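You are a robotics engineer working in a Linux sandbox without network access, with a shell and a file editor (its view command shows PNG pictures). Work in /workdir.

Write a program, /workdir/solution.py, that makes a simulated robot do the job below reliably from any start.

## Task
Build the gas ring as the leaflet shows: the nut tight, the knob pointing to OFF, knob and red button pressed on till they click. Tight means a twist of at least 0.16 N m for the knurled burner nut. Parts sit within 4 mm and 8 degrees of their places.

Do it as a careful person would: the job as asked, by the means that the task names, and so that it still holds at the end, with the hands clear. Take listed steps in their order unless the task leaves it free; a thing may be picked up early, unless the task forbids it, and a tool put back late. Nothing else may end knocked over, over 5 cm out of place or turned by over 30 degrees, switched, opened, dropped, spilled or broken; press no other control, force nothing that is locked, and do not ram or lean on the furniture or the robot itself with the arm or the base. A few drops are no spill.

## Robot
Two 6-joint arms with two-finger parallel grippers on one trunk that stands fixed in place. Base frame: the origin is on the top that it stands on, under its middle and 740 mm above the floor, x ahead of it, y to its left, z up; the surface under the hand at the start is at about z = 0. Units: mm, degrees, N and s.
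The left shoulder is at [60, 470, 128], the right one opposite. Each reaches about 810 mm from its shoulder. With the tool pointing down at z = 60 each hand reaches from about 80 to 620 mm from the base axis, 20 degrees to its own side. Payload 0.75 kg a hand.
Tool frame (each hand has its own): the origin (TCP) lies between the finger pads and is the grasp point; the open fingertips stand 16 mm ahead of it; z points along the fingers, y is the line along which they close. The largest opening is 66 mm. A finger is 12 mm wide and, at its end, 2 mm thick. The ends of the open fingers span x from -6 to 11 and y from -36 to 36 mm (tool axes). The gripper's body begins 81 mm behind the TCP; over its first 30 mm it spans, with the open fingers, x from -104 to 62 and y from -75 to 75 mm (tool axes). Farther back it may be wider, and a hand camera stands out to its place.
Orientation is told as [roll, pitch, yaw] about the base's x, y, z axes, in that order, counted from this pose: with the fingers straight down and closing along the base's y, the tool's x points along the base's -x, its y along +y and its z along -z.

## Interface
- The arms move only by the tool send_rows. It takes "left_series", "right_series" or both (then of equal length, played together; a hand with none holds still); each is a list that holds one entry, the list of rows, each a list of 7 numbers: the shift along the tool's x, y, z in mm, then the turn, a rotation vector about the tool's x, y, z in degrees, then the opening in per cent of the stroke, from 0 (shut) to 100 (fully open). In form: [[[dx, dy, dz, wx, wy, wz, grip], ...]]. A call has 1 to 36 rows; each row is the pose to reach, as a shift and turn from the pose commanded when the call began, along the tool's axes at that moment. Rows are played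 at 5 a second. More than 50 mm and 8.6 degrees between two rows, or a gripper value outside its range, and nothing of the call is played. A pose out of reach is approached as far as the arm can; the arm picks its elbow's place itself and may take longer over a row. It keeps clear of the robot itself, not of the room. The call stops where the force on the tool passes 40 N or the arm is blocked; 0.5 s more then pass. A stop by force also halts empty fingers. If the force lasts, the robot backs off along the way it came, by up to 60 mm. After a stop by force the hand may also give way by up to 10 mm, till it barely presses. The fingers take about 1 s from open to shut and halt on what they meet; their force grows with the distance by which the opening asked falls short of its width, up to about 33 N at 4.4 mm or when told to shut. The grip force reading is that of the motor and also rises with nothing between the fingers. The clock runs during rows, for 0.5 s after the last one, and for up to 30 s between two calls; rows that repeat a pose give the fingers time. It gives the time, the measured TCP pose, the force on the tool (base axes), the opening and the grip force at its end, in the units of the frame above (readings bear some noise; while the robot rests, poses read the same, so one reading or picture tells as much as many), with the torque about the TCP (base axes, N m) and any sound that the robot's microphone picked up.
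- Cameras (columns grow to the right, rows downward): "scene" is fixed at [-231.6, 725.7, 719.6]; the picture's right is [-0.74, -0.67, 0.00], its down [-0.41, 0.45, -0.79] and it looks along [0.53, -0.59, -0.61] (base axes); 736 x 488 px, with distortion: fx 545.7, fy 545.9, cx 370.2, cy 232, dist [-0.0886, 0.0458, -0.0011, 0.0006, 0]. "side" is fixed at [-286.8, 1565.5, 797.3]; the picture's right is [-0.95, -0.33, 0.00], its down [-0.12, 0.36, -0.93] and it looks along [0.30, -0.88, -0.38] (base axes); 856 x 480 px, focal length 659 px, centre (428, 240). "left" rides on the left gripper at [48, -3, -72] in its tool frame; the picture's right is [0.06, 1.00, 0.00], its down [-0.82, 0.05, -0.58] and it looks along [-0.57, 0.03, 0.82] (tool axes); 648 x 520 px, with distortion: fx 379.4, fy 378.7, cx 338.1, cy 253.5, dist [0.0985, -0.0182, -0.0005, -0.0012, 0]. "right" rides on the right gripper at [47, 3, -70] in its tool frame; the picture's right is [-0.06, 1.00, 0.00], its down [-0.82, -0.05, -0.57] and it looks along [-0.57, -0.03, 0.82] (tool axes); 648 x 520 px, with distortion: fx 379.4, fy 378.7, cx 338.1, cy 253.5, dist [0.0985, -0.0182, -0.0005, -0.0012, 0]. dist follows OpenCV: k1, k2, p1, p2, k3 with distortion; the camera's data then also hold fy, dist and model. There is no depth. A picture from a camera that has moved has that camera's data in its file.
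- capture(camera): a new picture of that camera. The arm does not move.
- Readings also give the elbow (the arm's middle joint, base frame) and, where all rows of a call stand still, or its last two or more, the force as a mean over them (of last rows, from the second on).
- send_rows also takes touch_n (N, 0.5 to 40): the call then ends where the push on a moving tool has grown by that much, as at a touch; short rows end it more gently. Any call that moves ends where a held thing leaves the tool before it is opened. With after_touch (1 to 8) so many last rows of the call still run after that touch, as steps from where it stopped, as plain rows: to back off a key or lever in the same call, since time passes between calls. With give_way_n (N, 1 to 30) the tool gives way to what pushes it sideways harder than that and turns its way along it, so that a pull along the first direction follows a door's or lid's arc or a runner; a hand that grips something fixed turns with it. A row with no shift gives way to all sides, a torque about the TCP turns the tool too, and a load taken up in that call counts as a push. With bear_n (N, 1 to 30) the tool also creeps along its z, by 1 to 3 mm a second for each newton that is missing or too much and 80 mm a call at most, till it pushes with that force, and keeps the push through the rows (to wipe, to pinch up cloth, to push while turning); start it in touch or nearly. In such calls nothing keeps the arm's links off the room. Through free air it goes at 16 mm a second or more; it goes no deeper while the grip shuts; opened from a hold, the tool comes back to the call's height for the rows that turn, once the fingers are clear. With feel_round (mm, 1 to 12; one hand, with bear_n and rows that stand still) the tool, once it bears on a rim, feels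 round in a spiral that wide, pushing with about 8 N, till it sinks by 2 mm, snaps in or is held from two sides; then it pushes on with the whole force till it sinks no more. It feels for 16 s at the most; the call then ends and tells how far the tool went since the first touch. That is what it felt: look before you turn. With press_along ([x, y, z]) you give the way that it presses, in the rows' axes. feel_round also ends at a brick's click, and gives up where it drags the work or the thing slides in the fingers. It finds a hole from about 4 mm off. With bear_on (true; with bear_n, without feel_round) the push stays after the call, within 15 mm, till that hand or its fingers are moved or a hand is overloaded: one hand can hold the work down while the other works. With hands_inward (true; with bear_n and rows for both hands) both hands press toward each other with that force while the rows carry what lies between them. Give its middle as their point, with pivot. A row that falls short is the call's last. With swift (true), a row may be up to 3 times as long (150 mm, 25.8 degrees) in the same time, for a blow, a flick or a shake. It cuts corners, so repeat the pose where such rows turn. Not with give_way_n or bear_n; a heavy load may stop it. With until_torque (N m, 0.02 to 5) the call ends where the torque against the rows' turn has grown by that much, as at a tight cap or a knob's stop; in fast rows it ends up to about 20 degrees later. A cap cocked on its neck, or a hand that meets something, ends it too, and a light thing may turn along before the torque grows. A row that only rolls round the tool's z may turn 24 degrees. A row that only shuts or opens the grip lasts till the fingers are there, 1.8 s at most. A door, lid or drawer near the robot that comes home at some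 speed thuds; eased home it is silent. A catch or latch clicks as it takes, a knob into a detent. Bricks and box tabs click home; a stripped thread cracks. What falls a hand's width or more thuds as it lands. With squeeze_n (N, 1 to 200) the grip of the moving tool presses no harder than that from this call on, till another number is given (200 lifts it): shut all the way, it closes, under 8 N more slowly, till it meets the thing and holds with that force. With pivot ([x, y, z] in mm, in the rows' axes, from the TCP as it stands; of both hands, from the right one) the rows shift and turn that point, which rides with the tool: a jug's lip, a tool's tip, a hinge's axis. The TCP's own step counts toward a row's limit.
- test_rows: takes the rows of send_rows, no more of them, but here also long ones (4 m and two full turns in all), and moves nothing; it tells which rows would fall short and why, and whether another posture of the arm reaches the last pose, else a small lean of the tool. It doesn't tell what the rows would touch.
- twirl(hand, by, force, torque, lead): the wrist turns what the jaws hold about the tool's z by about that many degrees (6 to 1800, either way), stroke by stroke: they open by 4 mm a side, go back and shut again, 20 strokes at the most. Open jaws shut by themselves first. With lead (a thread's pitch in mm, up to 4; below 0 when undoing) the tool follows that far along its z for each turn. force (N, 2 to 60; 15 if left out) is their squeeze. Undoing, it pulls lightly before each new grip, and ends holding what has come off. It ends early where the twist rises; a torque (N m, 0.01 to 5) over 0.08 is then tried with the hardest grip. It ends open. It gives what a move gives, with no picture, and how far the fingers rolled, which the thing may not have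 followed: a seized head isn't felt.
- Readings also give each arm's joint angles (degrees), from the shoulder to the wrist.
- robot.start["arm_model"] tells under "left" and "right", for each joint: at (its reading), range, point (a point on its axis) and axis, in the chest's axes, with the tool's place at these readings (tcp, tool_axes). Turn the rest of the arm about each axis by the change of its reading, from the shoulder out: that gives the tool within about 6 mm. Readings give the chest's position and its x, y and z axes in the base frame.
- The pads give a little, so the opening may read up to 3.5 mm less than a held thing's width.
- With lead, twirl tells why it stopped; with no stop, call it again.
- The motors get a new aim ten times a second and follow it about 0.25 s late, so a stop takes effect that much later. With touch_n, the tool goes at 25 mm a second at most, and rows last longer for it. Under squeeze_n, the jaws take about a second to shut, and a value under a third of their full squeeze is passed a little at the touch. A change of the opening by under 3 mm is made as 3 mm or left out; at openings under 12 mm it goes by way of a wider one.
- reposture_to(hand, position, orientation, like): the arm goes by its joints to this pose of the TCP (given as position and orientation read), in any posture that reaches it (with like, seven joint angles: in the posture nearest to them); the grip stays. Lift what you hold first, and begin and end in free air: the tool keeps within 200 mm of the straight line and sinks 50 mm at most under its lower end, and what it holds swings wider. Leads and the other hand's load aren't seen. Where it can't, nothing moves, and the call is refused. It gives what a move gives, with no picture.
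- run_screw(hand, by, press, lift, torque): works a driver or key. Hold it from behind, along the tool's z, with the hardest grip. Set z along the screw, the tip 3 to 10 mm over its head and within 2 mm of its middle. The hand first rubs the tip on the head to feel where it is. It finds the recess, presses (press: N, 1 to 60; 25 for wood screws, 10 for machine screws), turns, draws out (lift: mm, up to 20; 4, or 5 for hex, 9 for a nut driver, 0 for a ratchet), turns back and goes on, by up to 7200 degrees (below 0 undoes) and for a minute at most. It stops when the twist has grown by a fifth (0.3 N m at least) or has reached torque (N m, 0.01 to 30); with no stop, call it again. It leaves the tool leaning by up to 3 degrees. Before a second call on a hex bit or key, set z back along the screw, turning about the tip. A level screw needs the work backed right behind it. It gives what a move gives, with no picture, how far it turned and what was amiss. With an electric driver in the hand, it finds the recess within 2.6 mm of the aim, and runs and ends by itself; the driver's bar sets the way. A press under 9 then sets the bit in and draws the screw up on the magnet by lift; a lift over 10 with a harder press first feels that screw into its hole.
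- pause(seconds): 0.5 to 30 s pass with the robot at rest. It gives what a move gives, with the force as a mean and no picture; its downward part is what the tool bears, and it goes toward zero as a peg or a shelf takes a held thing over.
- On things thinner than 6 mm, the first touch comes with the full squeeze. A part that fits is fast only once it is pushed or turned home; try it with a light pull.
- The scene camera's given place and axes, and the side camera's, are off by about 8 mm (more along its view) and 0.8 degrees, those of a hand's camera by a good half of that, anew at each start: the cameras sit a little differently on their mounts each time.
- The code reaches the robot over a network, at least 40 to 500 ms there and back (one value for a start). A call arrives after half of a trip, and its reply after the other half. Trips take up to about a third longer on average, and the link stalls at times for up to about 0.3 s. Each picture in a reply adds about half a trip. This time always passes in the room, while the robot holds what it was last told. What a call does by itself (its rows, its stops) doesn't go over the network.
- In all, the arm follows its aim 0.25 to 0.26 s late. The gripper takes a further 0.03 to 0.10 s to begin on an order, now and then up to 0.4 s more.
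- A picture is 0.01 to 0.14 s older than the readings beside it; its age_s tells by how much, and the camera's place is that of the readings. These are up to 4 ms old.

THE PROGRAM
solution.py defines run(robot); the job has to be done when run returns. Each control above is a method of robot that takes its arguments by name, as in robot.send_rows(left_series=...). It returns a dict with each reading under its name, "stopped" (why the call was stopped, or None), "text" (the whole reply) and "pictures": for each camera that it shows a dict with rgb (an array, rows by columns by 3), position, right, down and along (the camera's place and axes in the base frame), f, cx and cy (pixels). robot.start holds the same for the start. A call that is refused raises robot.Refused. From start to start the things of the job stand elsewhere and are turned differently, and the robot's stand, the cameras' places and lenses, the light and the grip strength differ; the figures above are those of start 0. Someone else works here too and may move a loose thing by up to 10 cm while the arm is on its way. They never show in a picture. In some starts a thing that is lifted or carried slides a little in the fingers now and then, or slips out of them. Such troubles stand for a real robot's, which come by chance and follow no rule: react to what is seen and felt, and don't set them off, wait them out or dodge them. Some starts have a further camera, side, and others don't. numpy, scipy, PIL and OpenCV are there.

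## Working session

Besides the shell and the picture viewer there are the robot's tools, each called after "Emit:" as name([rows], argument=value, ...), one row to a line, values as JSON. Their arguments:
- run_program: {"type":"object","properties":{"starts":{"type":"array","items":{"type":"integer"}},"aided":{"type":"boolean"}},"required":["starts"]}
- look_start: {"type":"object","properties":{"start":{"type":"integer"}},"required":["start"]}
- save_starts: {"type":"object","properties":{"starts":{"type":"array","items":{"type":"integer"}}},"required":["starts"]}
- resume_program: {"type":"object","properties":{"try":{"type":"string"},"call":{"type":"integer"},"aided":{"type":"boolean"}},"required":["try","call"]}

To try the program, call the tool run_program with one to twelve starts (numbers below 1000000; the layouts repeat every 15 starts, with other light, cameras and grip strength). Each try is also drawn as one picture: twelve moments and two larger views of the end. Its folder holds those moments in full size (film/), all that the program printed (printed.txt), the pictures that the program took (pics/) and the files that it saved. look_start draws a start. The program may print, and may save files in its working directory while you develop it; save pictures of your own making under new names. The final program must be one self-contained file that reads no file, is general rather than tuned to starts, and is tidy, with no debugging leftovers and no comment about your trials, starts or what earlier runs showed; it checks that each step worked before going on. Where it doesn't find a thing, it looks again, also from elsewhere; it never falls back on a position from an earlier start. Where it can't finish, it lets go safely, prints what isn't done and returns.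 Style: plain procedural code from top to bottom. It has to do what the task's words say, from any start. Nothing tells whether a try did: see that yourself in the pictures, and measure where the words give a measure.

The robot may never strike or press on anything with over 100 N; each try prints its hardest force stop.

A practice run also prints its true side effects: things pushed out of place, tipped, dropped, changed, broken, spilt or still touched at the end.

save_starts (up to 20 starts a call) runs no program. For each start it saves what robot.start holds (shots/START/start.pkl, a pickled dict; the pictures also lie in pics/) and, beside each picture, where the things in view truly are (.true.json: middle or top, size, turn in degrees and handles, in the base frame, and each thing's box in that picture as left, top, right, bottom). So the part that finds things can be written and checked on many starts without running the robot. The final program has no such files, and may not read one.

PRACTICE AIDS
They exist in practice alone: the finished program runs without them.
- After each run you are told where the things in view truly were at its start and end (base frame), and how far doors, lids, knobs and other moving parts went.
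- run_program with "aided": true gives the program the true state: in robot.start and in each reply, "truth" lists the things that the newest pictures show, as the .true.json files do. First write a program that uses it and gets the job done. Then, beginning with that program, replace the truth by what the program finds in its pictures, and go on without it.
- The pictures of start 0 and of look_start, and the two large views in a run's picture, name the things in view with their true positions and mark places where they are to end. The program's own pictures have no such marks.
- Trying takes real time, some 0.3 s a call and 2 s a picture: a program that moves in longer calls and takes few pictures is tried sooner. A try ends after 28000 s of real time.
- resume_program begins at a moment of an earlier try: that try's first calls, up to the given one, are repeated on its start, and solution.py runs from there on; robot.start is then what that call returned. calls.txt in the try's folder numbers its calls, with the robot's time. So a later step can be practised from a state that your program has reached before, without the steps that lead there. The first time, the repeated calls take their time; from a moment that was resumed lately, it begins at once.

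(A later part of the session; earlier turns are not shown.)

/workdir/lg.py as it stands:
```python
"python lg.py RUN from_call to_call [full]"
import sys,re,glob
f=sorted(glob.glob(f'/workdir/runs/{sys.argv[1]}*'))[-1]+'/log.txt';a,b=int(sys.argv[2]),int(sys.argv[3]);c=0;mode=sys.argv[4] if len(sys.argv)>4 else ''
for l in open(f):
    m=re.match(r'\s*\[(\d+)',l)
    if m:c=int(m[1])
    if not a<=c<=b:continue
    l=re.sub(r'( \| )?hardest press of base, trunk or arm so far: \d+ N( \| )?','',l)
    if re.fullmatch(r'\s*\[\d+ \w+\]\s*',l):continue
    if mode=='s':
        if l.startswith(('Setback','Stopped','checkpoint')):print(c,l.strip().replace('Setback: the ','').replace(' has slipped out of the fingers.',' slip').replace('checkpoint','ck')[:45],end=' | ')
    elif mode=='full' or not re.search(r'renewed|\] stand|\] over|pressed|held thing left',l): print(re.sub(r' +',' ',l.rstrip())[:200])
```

```bash
cd /workdir && cat src/7_parts.py; cat t39.py; cat t37.py
```

```text
# ---------------------------------------------------------------- finding the parts

UPRIGHT, INVERTED, LYING = np.eye(4), pitch(180), pitch(90)
ON_ITS_SIDES = [pose(turn=(90, 0, 0)), pose(turn=(-90, 0, 0))]


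def grasps(centre, spins, width, gap, tilts, beyond=(5, 2.5), ahead=3.0, cost=0.0, firm=True, axes=UPRIGHT):
    """Ways to hold a part about a centre: the fingers close across `width`, along the y of the axes turned by a spin,
    and are tilted about that line; their tips reach `beyond` the centre. Shallow grasps cost more, and only firm ones
    serve for putting the part in."""
    return [SimpleNamespace(pose=pose(centre) @ axes @ yaw(spin) @ pitch(tilt) @ FINGERS_DOWN @ pose((-ahead, 0, reach - 16)),
                            width=width, opening=min(width + 2 * gap, STROKE), cost=cost + (beyond[0] - reach) / 3, firm=firm)
            for spin in spins for tilt in tilts for reach in beyond]


ALL_ROUND, FROM_BELOW, SIDEWAYS = range(-180, 180, 10), range(75, 290, 15), (-120, -105, -90, -75, -60, 60, 75, 90, 105, 120)

# radii: the part's ring seen from above; symmetry: the turn after which it looks the same, 0 for any; rests: how it
# may lie; seats: its places on the stand or the cross; entry and stop: how high over its seat it meets the mouth, and
# where it stops unless it is screwed or pressed; steepest: the tilt of the hand allowed there.
DRIP_RING = SimpleNamespace(
    name="drip ring", mesh=RING, colours=["steel"], radii=(60, 106), symmetry=0, rests=[UPRIGHT, INVERTED],
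    grasps=grasps((61.6, 0, 12), (90, 270), 3, 8, (-10, 0, 10), (6, 4)) + grasps((76.5, 0, 5), (90, 270), 33, 8, [180]),
    seats=[rise(49)], entry=23, stop=0, steepest=12)
BURNER_CROSS = SimpleNamespace(
    name="cross", mesh=CROSS, colours=["rust"], radii=(0, 40), symmetry=90, rests=[UPRIGHT, INVERTED],
    grasps=grasps((0, 0, 10), [45], 52, 7, (-10, -5, 0, 5, 10, 170, 180, 190), (6, 4)),
    seats=[rise(36)], entry=17, stop=0, steepest=12)
BURNER_NUT = SimpleNamespace(
    name="nut", mesh=NUT, colours=["brass"], radii=(0, 14), symmetry=0, rests=[UPRIGHT, LYING, INVERTED],
    grasps=grasps((0, 0, 9), [0], 28.4, 7, ALL_ROUND, (6, 4, 2), 0),
    seats=[rise(56)], entry=14, stop=6, steepest=22)
BURNER_HEAD = SimpleNamespace(
    name="head", mesh=HEAD, colours=["grey", "black"], radii=(0, 16), symmetry=0, rests=[UPRIGHT, LYING, pitch(61), INVERTED],
    grasps=grasps((0, 0, 21), [0], 30.6, 5, ALL_ROUND),
    seats=[pose(38 * heading(angle) + (0, 0, 8)) for angle in range(0, 360, 90)], entry=12, stop=0, steepest=25)
PAN_SUPPORT = SimpleNamespace(
    name="support", mesh=SUPPORT, colours=["black"], radii=(0, 11), symmetry=360,
    rests=[UPRIGHT, pitch(-28), *ON_ITS_SIDES],
    grasps=(grasps((-2, 0, 35), (0, 180), 8.6, 8, range(-45, 50, 5), (7, 4))
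            + grasps((-45, 0, 38), (0, 180), 8.6, 8, [*range(-40, 50, 10), *range(140, 230, 20)], [4], cost=4, firm=False)
            + grasps((0, 0, 10), (90, 270), 19.8, 7, FROM_BELOW, (3, 1.5), firm=False)
            + grasps((0, 0, 8), (0, 180), 8.6, 8, FROM_BELOW, [5], cost=1, firm=False)
            + grasps((-28, 0, 37), (90, 270), 14.5, 7, SIDEWAYS, (3, 1.5), cost=3, firm=False, axes=LYING)
            + grasps((-55, 0, 38.5), (90, 270), 11, 7, SIDEWAYS, (3, 1.5), cost=5, firm=False, axes=LYING)),
    seats=[yaw(angle) @ pose((123.3, 0, 58.6)) for angle in SOCKET_ANGLES], entry=21.4, stop=0, steepest=46)
GAS_KNOB = SimpleNamespace(
    name="knob", mesh=KNOB, colours=["white"], radii=(0, 16), symmetry=360, rests=[UPRIGHT, *ON_ITS_SIDES, INVERTED],
    grasps=(grasps((0, 0, 20), (0, 180), 11.4, 8, range(-30, 35, 5), (5, 3))
            + grasps((0, 0, 7), range(0, 360, 20), 30.3, 6, range(-30, 35, 10), [3], cost=2)
            + grasps((0, 0, 6), range(0, 360, 15), 30.3, 6, FROM_BELOW, [4])),
    seats=[pose((*KNOB_SPINDLE, 37.1))], entry=9, stop=2, steepest=32)
RED_BUTTON = SimpleNamespace(
    name="button", mesh=BUTTON, colours=["red"], radii=(0, 10), symmetry=0, rests=[UPRIGHT, LYING, INVERTED],
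    grasps=grasps((0, 0, 11), [0], 18.3, 7, ALL_ROUND, (6, 3)) + grasps((0, 0, 5), [0], 18.3, 7, FROM_BELOW, (4, 2)),
    seats=[pose((*BUTTON_SPINDLE, 37.1))], entry=9, stop=2, steepest=32)
KINDS = [DRIP_RING, BURNER_CROSS, BURNER_NUT, BURNER_HEAD, PAN_SUPPORT, GAS_KNOB, RED_BUTTON]  # in the leaflet's order
PRESSED = (GAS_KNOB, RED_BUTTON)
RESTING, ASKEW = [5, 5, 2, 4, 4, 8], [8, 8, 8, 15, 15, 15]  # how far a part's pose may be from a first guess


def set_down(mesh, turned, place):
    """The mesh, turned so, resting on the mat or the table with its centre over the place."""
    T = pose(np.r_[place[:2], 0] - apply(turned, mesh.centre)) @ turned
    return rise(-above_ground(apply(T, mesh.cloud)).min()) @ T


def resting_ways(kind, place):
    """For each way in which a part may rest at a place, flat or over the mat's edge, its turns about the vertical."""
    leans = [np.eye(4)]
    outside = off_the_mat(np.r_[place[:2], 0])
    for axis in (0, 1):
        if abs(outside[axis]) < kind.radii[1] + 8 and outside[1 - axis] < 10:
            outward = job.mat[:3, axis] * np.sign((np.r_[place[:2], 0] - job.mat[:3, 3]) @ job.mat[:3, axis])
            steepest = np.degrees(np.arctan2(MAT_TOP, 0.8 * kind.radii[1]))
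            leans += [pose(turn=np.cross((0, 0, 1), outward) * steepest * share) for share in (0.55, 1)]
    for number, rest in enumerate(kind.rests):
        period = kind.symmetry if abs(rest[2, 2]) > 0.9 else 360
        for lean in leans if number == 0 else leans[:1]:
            yield [lean @ yaw(angle) @ rest for angle in np.arange(0, max(period, 1), 12)]


def screens_for(shot, but, base=None):
    """The things of known pose that may hide a part, or the base that it sits on, in a shot."""
    things = [(STAND, job.stand), (MAT_FITTINGS, job.mat)]
    things += [(part.kind.mesh, part.pose) for part in job.parts if (part.seat is not None or part.held) and part is not but]
    beside = other(shot.hand)
    if norm(tool(beside)[:3, 3] - home(beside)[:3, 3]) > 40:
        things.append((fingers(round(job.arms[beside].width, 1)), tool(beside)))
    return [(mesh, inv(camera_of(shot)) @ T) for mesh, T in things if mesh is not base]


def fit_part(kind, shots, T, spread, but=None):
    """Fits a part near T to the shots. Tells its pose, the share of its edges that agree, and how its colours match."""
    mesh = kind.mesh
    terms = [(shot, mesh, lambda x, M=inv(camera_of(shot)): M @ nudge(T, x, mesh.centre), screens_for(shot, but))
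             for shot in shots]
    x, agreement = fit_near_or_far(terms, spread)
    T = nudge(T, x, mesh.centre)
    matches = [match_colours(shot, mesh, T, 0) for shot in shots]
    votes, contrast = np.mean([(match.votes, match.contrast) for match in matches], axis=0)
    agreement, votes = np.array([pooled(agreement), votes]) * ports_agree(shots, mesh, T)
    return SimpleNamespace(kind=kind, pose=T, agreement=agreement, votes=votes, contrast=contrast, score=agreement + contrast)


def measure(kind, shots, place, span, known=None):
    """The best pose of a part of this kind near a place, among all the ways it may lie, or None."""
    finds = [fit_part(kind, shots, known.pose, RESTING, known)] if known else []
    for turns in resting_ways(kind, place):
        tries = [slide_to_colours(shots, kind.mesh, set_down(kind.mesh, turned, place), span) for turned in turns]
        for T, votes in sorted(tries, key=lambda found: -found[1])[:3]:
            if votes > 0.7 * max([found.votes for found in finds], default=0):
                finds.append(fit_part(kind, shots, T, RESTING, known))
    most = max([1.0] + [found.votes for found in finds])

    def merit(found):
        afloat = abs(above_ground(apply(found.pose, kind.mesh.cloud)).min())
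        return found.votes / most + found.agreement + 0.05 * (found.pose[2, 2] > 0.8) - np.clip(afloat - 4, 0, 6) / 20

    best = max(finds, key=merit, default=None)
    return best if best and best.agreement > 0.4 and best.score > 0.9 else None


def measure_askew(kind, shots, place, known=None):
    """The same for a part that may lean on something in any way; this takes far longer."""
    count = {0: 200, 90: 500, 360: 1500}[kind.symmetry]
    turns = [pose(turn=turn) for turn in Rotation.random(count, random_state=0).as_rotvec(degrees=True)]
    tries = [slide_to_colours(shots, kind.mesh, pose(place) @ turned @ pose(-kind.mesh.centre), 36, level=False) for turned in turns]
    finds = [fit_part(kind, shots, T, ASKEW, known) for T, _ in sorted(tries, key=lambda found: -found[1])[:16]]
    best = fit_part(kind, shots, max(finds, key=lambda found: found.score).pose, ASKEW, known)
    note('askew', np.array(sorted(f.score for f in finds))[::-1], best.agreement, best.contrast)
    return best if best.agreement > 0.55 and best.score > 1.05 else None


def right_way_round(part, shots):
    """The pose of a part whose ends look much alike, or the same end for end if its outline fits more closely so."""
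    mesh = part.kind.mesh

    def misfit(shot, T):
        edges = match_edges(shot, mesh, inv(camera_of(shot)) @ fit_part(part.kind, [shot], T, RESTING, part).pose, 3)
        misses = np.where(edges.found, np.minimum(edges.offsets ** 2, 1.5), 1.5)[edges.rim]
        return misses.sum() / (len(misses) + 1)

    poses = part.pose, part.pose @ nudge(UPRIGHT, (0, 0, 0, 0, 180, 0), mesh.centre)
    note('ends', np.array([[misfit(shot, T) for shot in shots] for T in poses]))
    return min(poses, key=lambda T: sum(misfit(shot, T) for shot in shots) * (1 - 0.1 * T[2, 2]))


def best_shots(shots, point, count=3):
    """The shots that show a point and its surroundings best."""
    around = np.array([point + radius * heading(angle) for angle in range(0, 360, 45) for radius in (8, 18)])
    clear = np.array([clearness(shot, around) for shot in shots])
    merits = clear.mean(1) ** 3 * (clear.min(1) > 0) / [norm(camera_of(shot)[:3, 3] - point) ** 2 for shot in shots]
    return [shots[k] for k in np.argsort(-merits)[:count] if merits[k] > merits.max() / 6]


def likely_places(kind, shots, height):
    """Places where the shots show something of the kind's colour and size at that height, best first."""
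    colour = np.nan_to_num(np.fmax.reduce([top_view(shots, name, height) for name in kind.colours]))
    ground = np.nan_to_num(top_view(shots, "mat", height) + top_view(shots, "wood", height))
    inner, outer = kind.radii
    distance = 3 * norm(np.indices((81, 81)) - 40, axis=0)
    on, around = (distance >= inner) & (distance <= outer), (distance > outer + 3) & (distance < outer + 14)
    response = cv2.filter2D(colour, -1, on / on.sum()) - 0.4 * cv2.filter2D(colour + 1 - ground, -1, around / around.sum())
    peaks = (response == cv2.dilate(response, np.ones((9, 9), np.uint8))) & (response > 0.08) & job.table
    return [np.r_[place, height] for place in GRID[peaks][np.argsort(-response[peaks])]]


def distances(points, parts, stand=True):
    """How far each point is from these parts and the stand."""
    clouds = [apply(job.stand, STAND.cloud)] * stand + [apply(part.pose, part.kind.mesh.cloud) for part in parts]
    return cKDTree(np.concatenate([np.zeros((0, 3)), *clouds])).query(points)[0]


def overlaps(part, parts, stand=True):
    """Whether a part would take up room that belongs to one of these parts, or to the stand."""
    core = apply(part.pose, 0.8 * part.kind.mesh.cloud + 0.2 * part.kind.mesh.centre)
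    return np.mean(distances(core, parts, stand) < 5) > 0.12


def middle_of(part):
    return apply(part.pose, part.kind.mesh.centre)


def on_table(point):
    cell = np.round((point[:2] - GRID[0, 0]) / 3).astype(int)
    return (cell >= 0).all() and (cell < job.table.shape).all() and job.table[tuple(cell)]


def find_all(shots, kinds, known):
    """The parts of these kinds that the shots show on the table besides the known ones, the plainest first."""
    finds, apart = [], []
    for kind in kinds:
        heights = {round(0.8 * np.ptp(apply(rest, kind.mesh.vertices)[:, 2]) / 10) * 10 + 4 for rest in kind.rests}
        for place in [place for height in heights for place in likely_places(kind, shots, height)[:5 + 4 * len(kind.seats)]]:
            seeing = best_shots(shots, place)
            if seeing and distances(place, known + [found for found in finds if found.score > 1.3]) > 12:
                finds += filter(None, [measure(kind, seeing, place, 45 if kind is PAN_SUPPORT else 15)])
    for found in sorted(finds, key=lambda found: -found.score):
        if on_table(middle_of(found)) and not overlaps(found, known + apart):
            apart.append(found)
    return [SimpleNamespace(kind=found.kind, pose=found.pose, held=False, seat=None, clicked=False, refused=[], found=found)
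            for found in apart]


def missing(kind):
    return sum(part.kind is kind for part in job.parts) < len(kind.seats)


def take_stock(shots):
    """Adds the parts that the shots show to those that are known."""
    for part in find_all(shots, list(filter(missing, KINDS)), job.parts):
        if missing(part.kind):
            job.parts.append(part)


def map_table(shots):
    """Marks the free table top and enters the leaflet, the wall and the mat's holders as obstacles."""
    ground = np.nan_to_num(top_view(shots, "wood", 0)) + np.nan_to_num(top_view(shots, "mat", MAT_TOP))
    top = np.concatenate([patch for patch in patches(ground > 0.5) if len(patch) > 1000])
    near, far = np.percentile(top[:, 0], [0.2, 99.8])
    job.table = (GRID[..., 0] > near) & (GRID[..., 0] < far)
    for x, y, radius in [(0, 0, 55)] + [(x, y, 108) for x, y, _ in SHOULDER.values()]:
        job.table &= norm(GRID - (x, y), axis=2) > radius
    job.scenery = [shape(block("other", far, far + 1, -700, 700, 0, 400)).cloud[::40],
                   apply(job.mat, np.r_[MAT_FITTINGS.cloud, MAT_BORDER])]
    behind = job.table & (off_the_mat(np.dstack([GRID, ground]))[..., 0] > 0) & (GRID[..., 0] > job.mat[0, 3])
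    paper = patches(behind & (np.fmax(top_view(shots, "white", 0), top_view(shots, "steel", 0)) > 0.5) & (ground < 0.3))
    if paper and len(paper[0]) > 1500:
        foot = np.percentile(paper[0][:, 0], 0.5)
        sides = np.percentile(paper[0][paper[0][:, 0] < foot + 25, 1], [0, 100])
        job.scenery.append(shape(block("other", 0, 1, *sides, 0, 330, pitch(35, (foot, 0, 0)))).cloud[::8])
        job.table &= ~((GRID[..., 0] > foot) & (np.abs(GRID[..., 1] - sides.mean()) < np.ptp(sides) / 2 + 10))
from off import *
import time,re,os
core.note=lambda *a,**k:None
def load(run):
    f=f'v/s{run}.pkl'
    if not os.path.exists(f):
        R=pickle.load(open(f'runs/{run}/rec.pkl','rb'));n=int(re.search(r'checkpoint 0 call (\d+)',open(f'runs/{run}/log.txt').read())[1])
        pickle.dump(dict(shots=[dict(s,truth=None) for s in R['shots'][2:] if s['call']<=n]),open(f,'wb'))
    R=pickle.load(open(f,'rb'));s=pickle.load(open(f'runs/{run}/ck_0.pkl','rb'));vars(job).clear();vars(job).update(s);job.old=job.parts;job.parts=[];job.arms={h:SimpleNamespace(**a) for h,a in job.arms.items()}
    return [shot(R,i) for i in range(len(R['shots']))]
if __name__=='__main__':
    for f in sorted(glob.glob('runs/0[23]*/ck_0.pkl')):
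        s=pickle.load(open(f,'rb'));print(f[5:16].replace('start',''),*s['mat'][:2,3].round(),round(bearing(s['mat'][:3,0]),1),len(s['parts']),len(s['scenery']),end=' | ')
    for k in range(60,72): load(f'039_start{k}')
    S=load('039_start61');m=np.uint8(np.nan_to_num(top_view(S,'mat',8),nan=0.3)*255)
    print([(len(p),p.mean(0)) for p in patches(top_view(S,'mat',8)>0.6)[:4]])
    mont([cv2.resize(cv2.cvtColor(m[::-1,::-1],8),(648,520)),cv2.resize(cv2.imread(sorted(glob.glob('runs/039_start61/film/*'))[9]),(648,520))]+[S[i].rgb[...,::-1] for i in (12,25)],'v/a.png',2,1)
from off import *
import time,re,os
core.note=lambda *a,**k:None
for run in sys.argv[1:]:
    f=f'v/s{run}.pkl'
    if not os.path.exists(f):
        R=pickle.load(open(f'runs/{run}/rec.pkl','rb'));n=int(re.search(r'checkpoint 0 call (\d+)',open(f'runs/{run}/log.txt').read())[1])
        pickle.dump(dict(shots=[dict(s,truth=None) for s in R['shots'][2:] if s['call']<=n]),open(f,'wb'))
    R=pickle.load(open(f,'rb'));s=pickle.load(open(f'runs/{run}/ck_0.pkl','rb'));vars(job).clear();vars(job).update(s);old=job.parts;job.parts=[];job.arms={h:SimpleNamespace(**a) for h,a in job.arms.items()}
    S=[shot(R,i) for i in range(len(R['shots']))];t=time.time();take_stock(S)
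    print(run,round(time.time()-t),len(old),len(job.parts),[(p.kind.name[:4],round(p.found.score,1),round(min(norm(o['pose'][:3,3]-p.pose[:3,3]) for o in old))) for p in job.parts].__repr__().replace('np.float64','').replace("'",''))
```

```bash
cd /workdir && cat src/3_arms.py; cat ed.py; cat full_dev.py; cat final.py
```

```text
# ---------------------------------------------------------------- arms

SHOULDER = {"left": np.array([60.0, 470, 128]), "right": np.array([60.0, -470, 128])}
UPPER_ARM, FOREARM, WRIST_TO_TCP = (60.0, 0, 300), 300.0, 199.7
JOINT_LOW, JOINT_HIGH = np.array([-165, -98, 26, -150, 10, -168]), np.array([165, 66, 172, 150, 121, 168])
PLAY = np.array([0.14, 0.95, 0.35, 0.14, 0.2, 0.17])  # about how far each joint trails its command
MOST_SAG = np.array([0.8, 3.0, 2.5, 1.5, 2.0, 1.5])  # and how far its weight may pull it off
STIFFNESS = np.array([2.3, 4.5, 5.0, 1.4, 1.75, 0.5])  # N m for each degree that a joint is commanded beyond its angle
ELBOW_ROOM, HEADROOM = 205, 550  # how far the elbow may swing out toward a side wall, and the wrist rise toward the shelf
FINGERS_DOWN = pitch(180)
STROKE = 66.0


class Unfinished(Exception):
    """The job cannot go on."""


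class Setback(Exception):
    """A step has gone wrong, and can be tried again."""


def side_of(hand):
    return 1 if hand == "left" else -1


def other(hand):
    return "right" if hand == "left" else "left"


def forward(hand, q):
    elbow = yaw(q[0], SHOULDER[hand]) @ pitch(q[1]) @ pitch(q[2], UPPER_ARM)
    return elbow @ yaw(q[3], (0, 0, FOREARM)) @ pitch(q[4]) @ yaw(q[5]) @ rise(WRIST_TO_TCP)


def joints_for(hand, T):
    """Joint angles for one tool pose or a stack of them; beyond its reach the elbow is stretched."""
    wrist = T[..., :3, 3] - T[..., :3, 2] * WRIST_TO_TCP - SHOULDER[hand]
    upper, crook = norm(UPPER_ARM), np.arctan2(UPPER_ARM[0], UPPER_ARM[2])
    waist = np.arctan2(wrist[..., 1], wrist[..., 0])
    bend = np.arccos(np.clip(((wrist ** 2).sum(-1) - upper ** 2 - FOREARM ** 2) / (2 * upper * FOREARM), -1, 1))
    lean = (np.arctan2(norm(wrist[..., :2], axis=-1), wrist[..., 2])
            - np.arctan2(FOREARM * np.sin(bend), upper + FOREARM * np.cos(bend)))
    forearm = Rotation.from_euler("ZY", np.stack([waist, lean + bend], -1)).as_matrix()
    M = forearm.swapaxes(-1, -2) @ T[..., :3, :3]
    return np.degrees(np.stack([waist, lean - crook, bend + crook, np.arctan2(M[..., 1, 2], M[..., 0, 2]),
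                                np.arccos(np.clip(M[..., 2, 2], -1, 1)), np.arctan2(M[..., 2, 1], -M[..., 2, 0])], -1))


def joint_room(hand, T):
    """Degrees left to the nearest limit of the joints or of the room at true tool poses; below zero they are out of reach."""
    q = joints_for(hand, T)
    outward = side_of(hand) * UPPER_ARM[2] * np.sin(np.radians(q[..., :2])).prod(-1)
    height, read = T[..., 2, 3] - T[..., 2, 2] * WRIST_TO_TCP, q - job.arms[hand].offsets
    return np.minimum(np.minimum(read - JOINT_LOW, JOINT_HIGH - read).min(-1),
                      np.minimum(ELBOW_ROOM - outward, HEADROOM - height) / 2)


def loading(q):
    """How friction grows in the joints as the arm reaches out."""
    reach = 305 * np.sin(np.radians(q[1] + 11)) + FOREARM * np.sin(np.radians(q[1] + q[2]))
    return np.array([1, 0.2 + 0.0024 * reach, 1, 1, 1, 1])


def tool(hand):
    """Where the tool truly is."""
    arm = job.arms[hand]
    return forward(hand, arm.joints + arm.offsets)


def take_readings(reply):
    for hand, arm in job.arms.items():
        arm.read = pose(reply[hand + "_position"])
        arm.read[:3, :3] = Rotation.from_euler("xyz", reply[hand + "_orientation"], degrees=True).as_matrix()
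        arm.read = arm.read @ FINGERS_DOWN
        arm.joints = joints_for(hand, arm.read)
        arm.posture, arm.width = list(reply[hand + "_joint angles"]), reply[hand + "_grip_width"]
        arm.force = np.array(reply[hand + "_wrist_force"])
        if arm.load:
            arm.load.pose = tool(hand) @ arm.seating
    job.clicks += any(sound in str(reply.get("heard")) for sound in ("click", "snap"))
    return reply


def rows_for(hand, commands):
    arm = job.arms[hand]
    origin, turn, rows = inv(forward(hand, arm.command)), np.zeros(3), []
    for step in [origin @ forward(hand, q) for q in commands]:
        short = turn_of(step)
        turn = min(short, short * (1 - 360 / max(norm(short), 1e-6)), key=lambda way: norm(way - turn))
        rows.append([*map(float, step[:3, 3]), *map(float, turn), 100 * arm.opening / STROKE])
    return rows


def in_short_steps(hand, commands):
    """The commands, with more put between those that lie too far apart for one row."""
    steps = []
    for before, after in zip([job.arms[hand].command, *commands], commands):
        change = step_between(forward(hand, before), forward(hand, after))
        only_rolls = np.allclose(before[:5], after[:5])
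        count = int(max(norm(change[:3]) / 45, norm(change[3:]) / (22 if only_rolls else 8))) + 1
        steps += list(np.linspace(before, after, count + 1)[1:])
    return steps


def send(hand, commands, opening=None, **options):
    """Plays commanded joint angles as rows. Returns the reply, with `done` if all of them were played."""
    arm, commands = job.arms[hand], in_short_steps(hand, commands)
    arm.opening = arm.opening if opening is None else float(np.clip(opening, 0, STROKE))
    for first in range(0, len(commands), 18):
        chunk = commands[first:first + 18]
        reply = take_readings(job.robot.send_rows(**{hand + "_series": [rows_for(hand, chunk)]}, **options))
        reply["done"] = not reply["stopped"] and "out of reach" not in reply["text"]
        arm.command = chunk[-1]
        if not reply["done"] or "bear_n" in options:
            arm.command, arm.adrift = arm.joints, True
        if arm.load and arm.width < 0.4 * arm.grasp.width:
            part, arm.load = arm.load, None
            part.held = False
            raise Setback(f"the {part.kind.name} has slipped out of the fingers")
        if not reply["done"]:
            break
    return reply


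def renew_command(hand):
    """After a stop the commanded pose is only roughly known; this sets it anew, which needs free air."""
    arm = job.arms[hand]
    T = forward(hand, arm.joints + arm.sag)
    orientation = Rotation.from_matrix((T @ FINGERS_DOWN)[:3, :3]).as_euler("xyz", degrees=True)
    try:
        reply = job.robot.reposture_to(hand=hand, position=T[:3, 3].tolist(), orientation=orientation.tolist(), like=arm.posture)
    except job.robot.Refused:
        return
    arm.command, arm.adrift = joints_for(hand, T), bool(reply["stopped"])
    note('renewed', hand, joints_for(hand, T) - arm.joints, reply['clock'])
    take_readings(reply)


def follow(hand, path, opening=None, free=True, **options):
    """Moves through true joint angles. Friction makes each joint trail its command and weight pulls it off, so it is
    commanded ahead by both; a move through free air brings them up to date."""
    arm = job.arms[hand]
    start, lag, ways = arm.joints, arm.command - arm.joints, np.zeros(6)
    path, commands = np.array(path) - arm.offsets, []
    turned_up = lag > arm.sag
    for before, q in zip([start, *path], path):
        turning = np.abs(q - before) > 0.03
        ways = np.where(turning, np.sign(q - before), ways)
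        lag = np.where(turning, arm.sag + ways * arm.play * loading(q), lag)
        commands.append(q + lag)
    reply = send(hand, commands + commands[-1:] * 2, opening, **options)
    if free and reply["done"]:
        miss = np.clip(path[-1] - arm.joints, -2, 2) * np.abs(ways)
        usual = np.clip(miss, -PLAY - 0.3, PLAY + 0.3)
        reversed_nearby = ((ways > 0) != turned_up) & (np.abs(path - start).max() < 8)
        play = np.clip(arm.play + 0.2 * ways * usual * reversed_nearby, 0.6 * PLAY, 1.4 * PLAY)
        sag = arm.sag + miss - 0.35 * usual + ways * (arm.play - play) * loading(path[-1])
        arm.sag, arm.play = np.clip(sag, -MOST_SAG, MOST_SAG), play
        arm.adrift = arm.adrift or (np.abs(sag) > MOST_SAG).any()
    return reply


def line(hand, start, end, pace):
    """Joint angles along a straight line, at most `pace` mm apart."""
    step = step_between(start, end)
    count = int(max(norm(step[:3]) / pace, norm(step[3:]) / 6)) + 1
    return [joints_for(hand, nudge(start, step * (k + 1) / count)) for k in range(count)]


def move(hand, T, pace=20, opening=None, **options):
    return follow(hand, line(hand, tool(hand), T, pace), opening, **options)


def settle(hand, T, within=0.5):
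    """Moves to T and corrects until the tool is over it; a small error in height is left alone."""
    for attempt in range(7):
        miss = step_between(T, tool(hand))
        if norm(miss[:2]) < within * (1 + attempt / 4) and abs(miss[2]) < 1.5 and norm(miss[3:]) < 0.7:
            return True
        held_up = attempt > 2 and norm(miss[:3]) > 7
        if held_up or not move(hand, rise(miss[2] - 0.3 if abs(miss[2]) < 1.2 else 0) @ T, 6)["done"]:
            return False
    return norm(step_between(T, tool(hand))[:3]) < 3


def arrive_from_above(hand, T, within):
    """Comes straight down to T, again and again until the tool ends right over it; friction then acts in the joints
    as it will on the way further down. Returns whether it has come near."""
    for attempt in range(6):
        path = line(hand, tool(hand), rise(7) @ T, 6) + [joints_for(hand, rise(height) @ T) for height in (7, 4, 2, 0)]
        if not follow(hand, path)["done"]:
            return False
        miss = step_between(T, tool(hand))
        if norm(miss[:2]) < within * (1 + attempt / 4) and abs(miss[2]) < 2.5:
            return True
    return norm(miss[:2]) < 3


def grip(hand, opening, **options):
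    """Opens or shuts the fingers and returns the width that they reach."""
    send(hand, [job.arms[hand].command] * 3, opening, **options)
    return job.arms[hand].width


def roll(hand, angle, pace=20, **options):
    """Turns the last joint alone to an angle. Returns whether it got there."""
    command = job.arms[hand].command
    count = int(abs(angle - command[5]) / pace) + 1
    return send(hand, list(np.linspace(command, np.r_[command[:5], angle], count + 1)[1:]), **options)["done"]


def bear_down(hand, force, rows=2, **options):
    """Presses straight down with a force."""
    return send(hand, [job.arms[hand].command] * rows, bear_n=force, press_along=(-tool(hand)[2, :3]).tolist(), **options)


def push_more(hand, force):
    """Adds a force, in the base's axes, to that with which the fingertips push on what they touch."""
    arm = job.arms[hand]
    tips = np.array([apply(forward(hand, arm.joints + arm.offsets + step), (3, 0, 16)) for step in np.eye(7, 6) / 10])
    levers = (tips[:6] - tips[6]) / np.radians(0.1) / 1000
    return send(hand, [arm.command + levers @ force / STIFFNESS] * 3)


def swing(hand, start, end, height):
    """Tool poses along a move by the joints that rises to at least `height` between its ends."""
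    q0, q1 = joints_for(hand, start), joints_for(hand, end)
    count = 2
    while True:
        even = np.linspace(0, 1, count + 1)
        shares = (even + even ** 2 * (3 - 2 * even)) / 2
        poses = np.array([forward(hand, q0 + (q1 - q0) * share) for share in shares])
        ramps = np.minimum(start[2, 3] + 700 * shares, end[2, 3] + 700 * (1 - shares))
        poses[:, 2, 3] = np.maximum(poses[:, 2, 3], np.minimum(ramps, height))
        steps = np.array([step_between(A, B) for A, B in zip(poses, poses[1:])])
        excess = max(norm(steps[:, :3], axis=1).max() / 32, norm(steps[:, 3:], axis=1).max() / 6.5)
        if excess <= 1:
            return poses[1:]
        count = int(count * excess) + 1
def sub(f,a,b):
    f='/workdir/src/'+[n for n in __import__('os').listdir('/workdir/src') if n.startswith(f)][0]
    s=open(f).read();assert s.count(a)==1,(f,a,s.count(a));open(f,'w').write(s.replace(a,b))
def func(f,name,new):
    "replace a top-level function"
    import re
    f='/workdir/src/'+[n for n in __import__('os').listdir('/workdir/src') if n.startswith(f)][0]
    s=open(f).read();m=re.search(r'^def '+name+r'\(.*?(?=\n\n\n|\n?\Z)',s,re.S|re.M);assert m,name
    t=s[:m.start()]+new.strip('\n')+s[m.end():]
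    open(f,'w').write(t.replace('\n\n\n\n\n\n','\n\n\n').rstrip('\n')+'\n')
import sys,os; sys.path.insert(0,'/workdir')
from harness import *
import core
run=wrap(core.run,True)
"dev only: writes the self-contained program"
import re,subprocess,ast,sys
subprocess.run(['python','/workdir/build.py'])
out=[]
for l in open('/workdir/core.py').read().split('\n'):
    s=l.strip()
    if re.match(r'(note|where|tell|checkpoint)\(',s) or re.match(r'for .*: note\(',s): continue
    out.append(l.replace(', found=found)',')'))
t='\n'.join(out)
assert not re.search(r'\b(note|tell|checkpoint)\(|(?<!np\.)\bwhere\(',t)
tree=ast.parse(t)
names=[n.id for n in ast.walk(tree) if isinstance(n,ast.Name) and isinstance(n.ctx,ast.Load)]
for n in tree.body:
    d=[n.name] if isinstance(n,(ast.FunctionDef,ast.ClassDef)) else [x.id for tt in n.targets for x in ast.walk(tt) if isinstance(x,ast.Name)] if isinstance(n,ast.Assign) else [a.asname or a.name for a in n.names] if isinstance(n,(ast.Import,ast.ImportFrom)) else []
    for k in d:
        if k not in names and k!='run': print('unused',k)
for f in ast.walk(tree):
    if isinstance(f,ast.FunctionDef):
        st={n.id for n in ast.walk(f) if isinstance(n,ast.Name) and isinstance(n.ctx,ast.Store)}|{a.arg for a in f.args.args}
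        ld={n.id for n in ast.walk(f) if isinstance(n,ast.Name) and isinstance(n.ctx,ast.Load)}
        for k in st-ld-{'_'}: print('unused local',f.name,k)
open(sys.argv[1] if len(sys.argv)>1 else '/workdir/solution.py','w').write(t)
print(len(out),'lines; longest',max(map(len,out)))
```

```bash
cd /workdir && python ins.py support 039 | head -90; cat ins.py
```

```text
60 8  r44 m(1.5,0.7,18.7;11) d(0.9,1.3,0.5;2)
60 9  r33 m(-0.1,0.3,18.4;-1) d(-0.1,1.0,0.0;3)
60 10  r14 m(-0.0,-0.1,13.9;2) d(-0.1,0.4,-0.1;9)
60 11  r2 m(-0.1,0.4,13.3;0) d(-0.0,0.5,0.3;10)
61 8  r49 m(1.1,-0.3,17.8;7) d(3.5,2.7,17.8;15) b(2.5,0.6,2.9;3)
61 9  r44 m(0.9,0.0,15.1;3) d(1.4,-0.6,-0.3;5)
61 10  r12 m(-0.1,0.4,14.6;1) d(-0.4,1.5,0.5;6)
61 the  r3 r47
61 the  r48
61 the  r3 r47
61 the  r48
61 the  r2 r47
61 the  r48
61 the  r2 r47
61 the  r47
62 8  r44 m(-0.4,0.2,16.3;0) d(0.1,0.6,0.4;11)
62 9  r49 m(0.8,-0.0,15.8;0) d(0.2,0.1,0.7;1)
62 10  r5 m(-0.7,0.2,15.0;2) d(-0.9,0.6,0.5;7)
62 11  r6 m(-0.7,-0.7,16.9;-0) d(-1.2,-0.8,-0.3;14)
63 8  r44 m(-0.1,-0.0,18.3;2) d(0.5,-0.1,0.3;1)
63 9  r44 m(-0.8,-0.4,12.5;1) d(-0.8,-0.2,0.4;1)
63 10  r9 m(0.6,-0.3,13.9;1) d(-0.2,-1.0,-0.2;4)
63 11  r7 m(0.1,1.0,17.6;0) d(-0.2,1.1,0.1;9)
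64 8  r43 m(1.7,2.5,19.3;10) m(0.6,-0.0,17.6;0) d(1.3,0.4,2.1;1)
64 9  r44 m(-0.2,-0.2,12.9;1) d(-0.4,-0.6,-0.1;2)
64 10  r14 m(0.0,0.5,14.4;1) d(0.1,0.7,-0.2;5)
64 11  r6 m(-0.2,0.7,17.3;1) d(-0.2,0.3,-0.2;7)
65 8  r44 m(1.3,1.5,19.2;12) m(0.5,-0.8,14.7;1) d(0.6,-0.6,-1.2;4)
65 9  r49 m(-1.0,0.7,19.0;4) m(0.1,-0.1,19.3;2) f(-1.0,0.7,0.1;-0)
65 10  r4 m(-0.4,0.0,12.4;1) d(0.2,-0.5,-0.1;2)
65 11  r7 m(-1.2,1.4,15.7;1) d(-1.1,1.9,2.3;4)
66 8  r44 m(-0.2,0.6,16.0;2) d(0.2,1.4,1.1;1)
66 9  r44 m(-0.8,1.2,18.6;9) d(-1.1,2.5,18.3;20) b(-1.3,2.3,18.4;8) m(0.2,-0.4,15.5;0) d(-0.2,0.9,2.0;2)
66 10  r5 m(0.3,-0.3,14.8;1) d(-0.3,1.0,0.2;4)
66 11  r6 m(-1.3,0.4,15.3;-1) d(-1.7,0.9,1.8;1)
67 8  r48 m(-1.2,2.2,19.8;4) m(0.9,-0.7,18.9;1) d(2.9,0.8,16.9;9) b(2.9,0.8,16.9;6) m(0.5,-0.1,15.3;1) d(0.2,-0.4,1.3;2)
67 9  r44 m(-0.3,-0.6,9.5;2) d(-0.4,-0.3,-0.8;4)
67 10  r4 m(0.2,0.3,14.7;2) d(0.2,0.5,-0.1;3)
67 11  r6 m(-0.5,-0.0,15.0;0) d(-0.9,-0.2,-0.4;4)
68 8  r44 m(0.6,1.5,17.9;11) d(3.7,4.7,17.7;16) b(3.2,2.4,5.7;12) m(0.1,-0.4,14.1;1) d(-0.6,-1.1,-0.3;1)
68 9  r44 m(-0.7,0.1,17.9;8) d(-1.0,-0.3,0.1;1)
68 10  r4 m(0.3,0.3,14.0;2) d(0.5,0.4,-0.3;7)
68 11  r7 m(-1.4,0.6,9.7;2) d(-1.3,0.5,-0.3;15)
69 8  r44 m(0.0,-0.7,12.7;1) d(1.2,-1.1,-0.5;1)
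69 9  r44 m(0.0,1.0,18.4;10) d(-0.6,3.1,17.8;19) b(-1.0,2.7,17.8;8) m(0.4,0.3,18.7;4) d(0.4,1.3,18.0;17) b(0.2,1.2,18.1;6) m(-0.0,-1.2,12.7;-1) d(0.1,-0.7,
69 10  r4 m(0.3,-0.3,14.1;0) d(-0.1,-0.4,0.5;4)
69 11  r6 m(0.0,-0.3,18.6;3) d(1.3,0.1,17.7;23) b(0.9,-1.0,-1.2;14)
70 the  r49 m(1.2,0.5,18.6;4) d(4.9,4.0,18.7;11) b(3.6,1.9,5.8;13) m(0.5,0.7,18.7;7) d(4.5,4.3,18.7;13) b(3.3,1.6,6.5;8) m(0.6,0.2,21.8;5) f(-6.3,8.8,23.1;11
70 the  r11
70 8  r45 m(0.3,-1.4,12.9;-1) d(0.6,-1.1,0.8;2)
70 9  r44 m(-0.5,1.3,18.3;14) d(-1.3,3.2,17.9;19) b(-1.6,2.8,18.0;8) m(-0.2,0.4,18.1;12) d(-0.4,1.9,18.0;17) b(-0.8,1.4,17.9;6) m(-1.1,0.5,18.4;7) d(-1.5,2
70 10  r4 m(0.1,-0.1,13.8;0) d(0.4,-0.1,0.0;9)
70 11  r11 m(-0.7,0.1,14.2;1) d(-0.5,0.0,0.8;1)
71 the  r44 m(0.8,0.6,18.6;2) d(3.9,4.5,18.0;15) b(2.9,2.3,5.1;14) m(1.2,-0.0,18.2;7) d(4.0,3.4,17.8;12) b(3.0,0.9,6.9;3) m(0.3,1.6,15.7;1) d(0.5,1.8,7.3;18)
71 the  r17
71 8  r2 m(0.1,0.6,14.4;2) d(0.1,0.6,1.8;2)
71 9  r44 m(-0.3,0.4,13.2;0) d(-0.1,0.6,-0.0;1)
71 10  r5 m(-0.1,0.5,15.4;1) d(0.3,0.8,0.0;4)
71 11  r7 m(-0.1,1.2,12.4;2) d(0.1,1.7,0.6;14)
"python ins.py kind glob : one line per insertion"
import re,glob,sys
num=lambda s:[float(x) for x in s.split()]
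for f in sorted(sum((glob.glob(f'runs/{g}*/log.txt') for g in sys.argv[2:]),[])):
    k='';o=''
    for l in open(f):
        if m:=re.search(r' inspect ([a-z ]+) \[',l): k=m[1]
        if k!=sys.argv[1]: continue
        if m:=re.search(r'plan \w+ (\w)\w+ \S+ (\S+)',l): o+=f' {m[1]}{float(m[2]):.0f}'
        if m:=re.search(r'\] (mouth|down|borne|felt) \[(.*?)\] F \[(.*?)\]',l): v=num(m[2]);o+=f' {m[1][0]}({v[0]:.1f},{v[1]:.1f},{v[2]:.1f};{num(m[3])[2]:.0f})'
        if l.startswith(('checkpoint','Setback')) and o: print(f[14:-8],l.split()[1],o[:150]);o=''
```

```bash
cd /workdir && sed -i 's/o\[:150\]/o[:400]/' ins.py && python ins.py support 01 02 03 | grep 'f(' ; echo; python ins.py head 02 03 | grep 'f(' | cut -c1-250; python lg.py 039_start71 0 1 | head -3; grep -n "checkpoint" runs/039_start71/log.txt runs/039_start70/log.txt runs/039_start69/log.txt runs/039_start68/log.txt | grep " 7 "; cat res.py
```

```text
2 supports  r43 m(1.8,1.1,20.5;11) f(0.1,0.9,0.4;-0) r44 m(-0.7,1.2,18.6;12) d(-1.0,2.4,18.4;18) b(-1.2,2.2,18.4;7) m(-0.8,0.5,18.5;11) d(-0.9,2.0,18.0;17) b(-1.2,1.5,18.0;6) m(-0.3,-0.7,15.9;1) d(-0.1,-0.7,0.2;2) r4 m(-0.8,0.0,15.0;1) d(-0.5,0.3,0.3;7) r7 m(0.5,0.8,19.2;-0) f(-0.2,2.8,-0.3;13)
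16 8  r49 m(-0.4,2.5,21.5;13) f(-1.6,1.6,2.1;3) d(-1.6,1.7,2.1;6)
20 9  r43 m(-1.4,1.0,19.0;2) f(-1.3,-0.7,-0.9;2)
20 11  r7 m(0.1,0.0,19.4;3) f(-1.6,1.1,3.5;-4) d(-1.4,1.5,2.4;2)
21 9  r43 m(-0.8,1.3,20.0;3) f(-1.4,0.2,-0.7;2)
22 9  r44 m(-0.2,1.7,19.2;2) f(0.1,0.3,-0.2;-1)
28 9  r44 m(-0.2,0.1,19.3;3) f(-1.0,0.7,-0.5;5)
29 8  r44 m(1.7,2.5,19.4;2) f(3.0,-0.3,-1.7;-0)
29 9  r38 m(0.8,0.8,20.5;2) f(0.0,-0.1,-0.0;3)
16 11  r26 m(0.5,-0.9,17.9;7) d(0.1,-1.8,14.6;12) b(0.2,-1.7,14.4;7) m(0.5,-1.5,19.8;11) f(-1.5,1.3,12.6;4) d(-1.6,1.2,12.4;6) b(-1.7,0.9,12.3;7) m(1.1,0.4,18.0;6) d(-0.6,0.5,12.1;12) b(-0.8,0.7,11.5;7) m(0.8,-0.4,19.0;8) d(-0.1,-0.3,15.1;14) b(-0.1,-0.3,14.9;8) m(-0.2,0.4,17.6;1) d(-0.4,0.6,4.1;1) b(-0.3,0.5,-1.6;7)
27 the  r43 m(-0.6,2.2,19.7;-4) f(3.7,-2.4,-14.5;1) m(-10.2,-26.0,-14.6;-0)
27 the  l20 m(1.3,-1.3,21.2;17) f(-5.0,3.5,17.8;6) d(-2.1,0.8,13.6;23) b(-3.3,3.0,12.0;9) m(6.4,-11.1,42.3;-11) f(6.4,-11.2,42.4;-6) m(6.8,-11.9,41.9;-7) f(8.6,-13.1,42.0;-5) m(9.4,-13.9,41.9;-9) f(9.4,-14.0,41.9;-8) m(9.3,-14.1,42.2;-7) f(9.4,-14.2,42.2;-7)
34 9  r43 m(0.1,1.0,20.2;2) f(-0.9,-0.1,1.0;-2)
38 11  r43 m(1.0,2.2,21.4;10) f(-0.6,-1.0,-0.8;2)
39 8  r44 m(1.0,1.7,19.2;9) f(0.5,2.0,-0.0;5)
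40 8  r49 m(-0.3,1.0,21.4;1) f(1.1,0.6,-0.4;2)
54 10  r7 m(0.5,0.4,18.9;2) f(0.2,2.3,-0.6;4)
65 9  r49 m(-1.0,0.7,19.0;4) m(0.1,-0.1,19.3;2) f(-1.0,0.7,0.1;-0)
70 the  r49 m(1.2,0.5,18.6;4) d(4.9,4.0,18.7;11) b(3.6,1.9,5.8;13) m(0.5,0.7,18.7;7) d(4.5,4.3,18.7;13) b(3.3,1.6,6.5;8) m(0.6,0.2,21.8;5) f(-6.3,8.8,23.1;11) m(0.7,2.2,23.1;12) m(2.4,2.9,22.9;13) m(1.1,2.3,23.3;12) f(9.6,6.3,32.3;7)
70 9  r44 m(-0.5,1.3,18.3;14) d(-1.3,3.2,17.9;19) b(-1.6,2.8,18.0;8) m(-0.2,0.4,18.1;12) d(-0.4,1.9,18.0;17) b(-0.8,1.4,17.9;6) m(-1.1,0.5,18.4;7) d(-1.5,2.0,18.0;17) b(-1.6,2.0,18.2;6) m(-0.4,0.3,19.5;1) f(0.9,-1.8,-1.1;1)

16 4  r19 m(-0.1,0.8,10.5;14) f(0.5,0.9,1.3;6) d(0.6,1.0,1.4;3)
21 4  r19 m(-0.1,-0.2,10.2;2) f(0.2,0.3,1.1;2) d(-0.1,-0.9,1.1;9)
21 7  r1 m(0.8,0.8,10.2;14) f(0.9,0.5,0.7;7)
22 5  r19 m(0.0,0.2,9.6;9) f(0.2,0.1,0.7;-0)
28 7  r3 m(0.3,1.4,11.1;7) f(1.3,1.0,1.0;6)
30 4  r9 m(1.2,0.0,9.7;3) f(1.8,-0.4,0.4;6)
30 5  r19 m(0.1,1.3,9.7;12) f(0.6,1.8,0.5;7)
33 5  r19 m(-0.8,1.0,10.0;9) f(-2.1,1.2,0.9;7)
38 7  r6 m(0.8,0.3,9.6;5) f(0.1,0.9,-0.6;7)
27 6  r19 m(0.1,1.1,10.5;4) f(0.7,1.9,0.4;12)
40 4  r19 m(0.4,0.6,10.1;13) f(1.0,0.5,1.2;3) d(1.2,0.6,1.1;7)
40 6  r8 m(0.1,1.0,10.0;5) f(2.0,1.7,-0.4;2)
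43 4  r9 m(0.3,0.8,10.2;5) f(0.8,1.2,0.8;7)
49 5  r19 m(0.8,0.3,9.6;9) f(1.3,0.5,0.6;5)
65 6  r9 m(0.0,0.5,9.7;2) f(0.9,0.1,0.1;2)
runs/039_start71/log.txt:166:checkpoint 7 call 519
runs/039_start70/log.txt:190:checkpoint 7 call 602
runs/039_start69/log.txt:169:checkpoint 7 call 511
runs/039_start68/log.txt:178:checkpoint 7 call 531
"usage: python res.py RUN/ck_N nseats [extra code]  -> writes a resume script"
import sys
extra=sys.argv[3] if len(sys.argv)>3 else 'pass'
open('/workdir/solution.py','w').write(f'''import sys,os; sys.path.insert(0,'/workdir')
from harness import *
import core
def go(robot):
    restore(robot,'{sys.argv[1]}')
    {extra}
    try:
        for kind,seat in core.empty_seats()[:{sys.argv[2]}]: core.fill(kind,seat);core.checkpoint(str(13-len(core.empty_seats())))
    except core.Unfinished as e: print('Stopped:',e)
    core.stand_back()
run=wrap(go,True)
''')
```

```bash
cd /workdir && awk '/checkpoint 7/{f=1} f{print} /checkpoint 8/{exit}' runs/039_start71/log.txt | grep -E "sight|truth|true|over|mouth|down|borne|plan|err" | cut -c1-260 | head -40
```

```text
      truth 388 -276 28 yaw 0.0 tilt 4 | mine [ 387.  -275.6   28.5] 0.2 3.6
[531] plan 20 right 8.34 43.54
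[550] sight [127, 128] [ 0.1 -0. -0.6 0.2 1.3 -0. ] [0.3 0.61 0.11] [-0.47 0.75 0.28 0.05 0.06 0.15] [0.96 0.81 0.23 0.8 ] [215 197 30 163] miss [ 3.2 -5.6 45.7 -0.1 -0.7 -0.5]
      truth 395 79 134 yaw 45.0 tilt 0 | mine [394.9  79.5 134.4] 44.7 0.6
[553] sight [129, 130] [-0.11 0.13 0.3 -0.37 -0.58 -0.22] [0.32 0.69 0.29] [-0.13 0.47 0.71 0.1 0.04 0.18] [0.99 0.78 0.14 0.72] [213 173 21 130] miss [ 0.9 -1.7 24.1 -1.8 0.4 -0.2]
      truth 393 84 114 yaw 45.0 tilt 1 | mine [392.9  84.4 114.2] 45.1 1.7
[557] over [-0. 0.2 22.8 -0.1 -0. 0.1] F [1.3 3.1 1.8] w 8.00
[558] mouth [ 0.8 0.6 18.6 0.1 -0.2 0.1] F [1.6 0.8 1.9] w 8.00
[559] down [ 3.9 4.5 18. 1.6 -1.6 0.2] F [-0.8 -0.3 14.7] w 8.40
[560] borne [ 2.9 2.3 5.1 0.7 -0.9 0.1] F [-4.3 -4.3 13.5] w 8.00
[562] sight [131, 132] [ 0. 0. -0.4 -0.6 -8.6 0.2] [0.6 0.3 0.36] [0.12 0.08 0.65 0.03 0.01 0.18] [0.99 0.77 0.36 0.73] [210 115 11 124] miss [-1. -1.6 5.8 -5.3 5.2 -0.6]
      truth 394 85 99 yaw 45.0 tilt 6 | mine [393.1  86.4  99.1] 45.0 7.4
[565] sight [133, 134] [-0. 0. 0. -0.8 1. -0. ] [0.1 1.1 0.2] [-0.45 1.01 0.68 0.13 0.04 -0.18] [0.96 0.91 0.21 0.76] [208 156 24 165] miss [-0.3 -4.7 35.8 -4.8 4. 0.1]
      truth 393 83 129 yaw 45.0 tilt 6 | mine [393.   83.8 128.5] 45.5 6.2
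[568] sight [135, 136] [ 0.18 0.06 -0.35 -0.78 0.1 0.06] [0.24 0.93 0.31] [ 0.48 -0.35 0.62 0.07 0.04 -0.02] [0.97 0.96 0. 0.75] [208 152 10 159] miss [-1.9 -3.1 33.6 0.1 -0.3 0. ]
      truth 390 82 123 yaw 45.0 tilt 1 | mine [390.   83.2 122.6] 45.4 0.3
[573] over [ 0.4 -0.3 23.5 -0.3 0. -0.1] F [0. 1.1 1.3] w 8.00
[574] mouth [ 1.2 -0. 18.2 -0.3 -0.2 -0.2] F [-2.5 -3.8 6.7] w 8.00
[575] down [ 4. 3.4 17.8 1. -1.4 0.1] F [-2.3 -2.6 12.3] w 8.40
[576] borne [ 3. 0.9 6.9 0. -0.3 -0.2] F [-0.8 -1.7 3.2] w 8.00
[578] sight [137, 138] [ 1.7 -0.1 -3. 0.2 -1.8 0. ] [ 1. -0.3 1.7] [ 0.2 -0.8 1.4 0. 0. -0.4] [0.9 0.65 0.29 0.52] [206 114 7 118] miss [ 0.9 0.4 9.5 -0.8 1.5 1. ]
      truth 394 85 101 yaw 46.0 tilt 7 | mine [394.   86.1 100.3] 46.0 1.7
[581] sight [139, 140] [-0.9 0.1 1.5 -0. -3.6 -0.3] [0.7 0.4 1.1] [ 0.8 -1.5 1.5 0. 0. -0.1] [0.95 0.78 0.5 0.75] [206 157 2 158] miss [-1. 1.6 39.6 -3. 3.4 1.1]
      truth 394 86 132 yaw 46.0 tilt 6 | mine [393.6  87.3 132.3] 46.4 4.6
[584] sight [141, 142] [-0.03 0.06 -0.1 0.04 -0.24 -0.26] [0.8 0.2 1.3] [ 0.2 -1.1 1.4 -0. 0. -0. ] [0.96 0.77 0.43 0.73] [205 156 7 166] miss [-1.2 2.7 38.7 0.2 0. 0.1]
      truth 392 85 128 yaw 45.0 tilt 1 | mine [391.7  86.5 128.6] 45.3 0.2
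[590] over [-0.5 0.6 26.1 0.5 -0.3 -0.1] F [ 0.3 -0.3 0.4] w 8.00
[591] mouth [ 0.3 1.6 15.7 0.4 0. -0.2] F [-0.5 1.8 1. ] w 8.00
[592] down [ 0.5 1.8 7.3 0.5 -0.2 -0.4] F [-6.1 -8.7 17.5] w 8.00
[593] borne [ 0.8 1.5 7. 0.7 0.2 -0.6] F [-4.2 -5.3 7.5] w 8.00
[595] sight [143, 144] [-0.8 0. 1.6 0.5 -3.9 -0.3] [ 1.1 0. -0.1] [ 0.5 1.5 -0.2 0.1 -0. 0.5] [0.97 0.72 0.17 0.71] [198 89 6 126] miss [-0.7 -0.8 7.2 -2. 3.2 -0.7]
      truth 394 84 97 yaw 45.0 tilt 2 | mine [393.8  85.4  97.6] 45.1 3.7
[598] sight [145, 146] [ 0.6 0.1 -1.3 0.3 3. -0.5] [0.7 0.2 1.1] [-0.3 -0.6 1.4 0. 0. -0.4] [0.95 0.88 0.2 0.74] [208 156 5 181] miss [ 0.2 1.7 38.9 0.5 1. 0.4]
      truth 394 85 129 yaw 46.0 tilt 2 | mine [393.8  86.2 129.1] 45.7 1.2
[601] sight [147, 148] [ 0.3 0.1 -0.6 0.3 1.1 -0.6] [0.6 0.5 1.3] [-0.5 0.6 2.1 0. 0.1 -0.1] [0.94 0.83 0.44 0.77] [207 150 9 167] miss [ 2.1 -0.6 34.3 1. -0.3 0.5]
      truth 395 83 124 yaw 46.0 tilt 2 | mine [394.8  84.3 124.4] 45.8 1.0
[605] over [ 0.2 0.2 22.6 -0.2 -0.1 0.1] F [1.7 1.7 1. ] w 8.00
[606] mouth [ 1.7 1.8 18.1 0.2 -0.5 0.2] F [-2. -1.5 8.3] w 8.00
[607] down [ 4.2 5.8 18.7 1.6 -1.8 0.4] F [-3.1 -4.7 10.2] w 8.00
[608] borne [ 3.8 4.4 17.2 1. -1.4 0.5] F [-2.6 -6.7 6.3] w 8.00
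```

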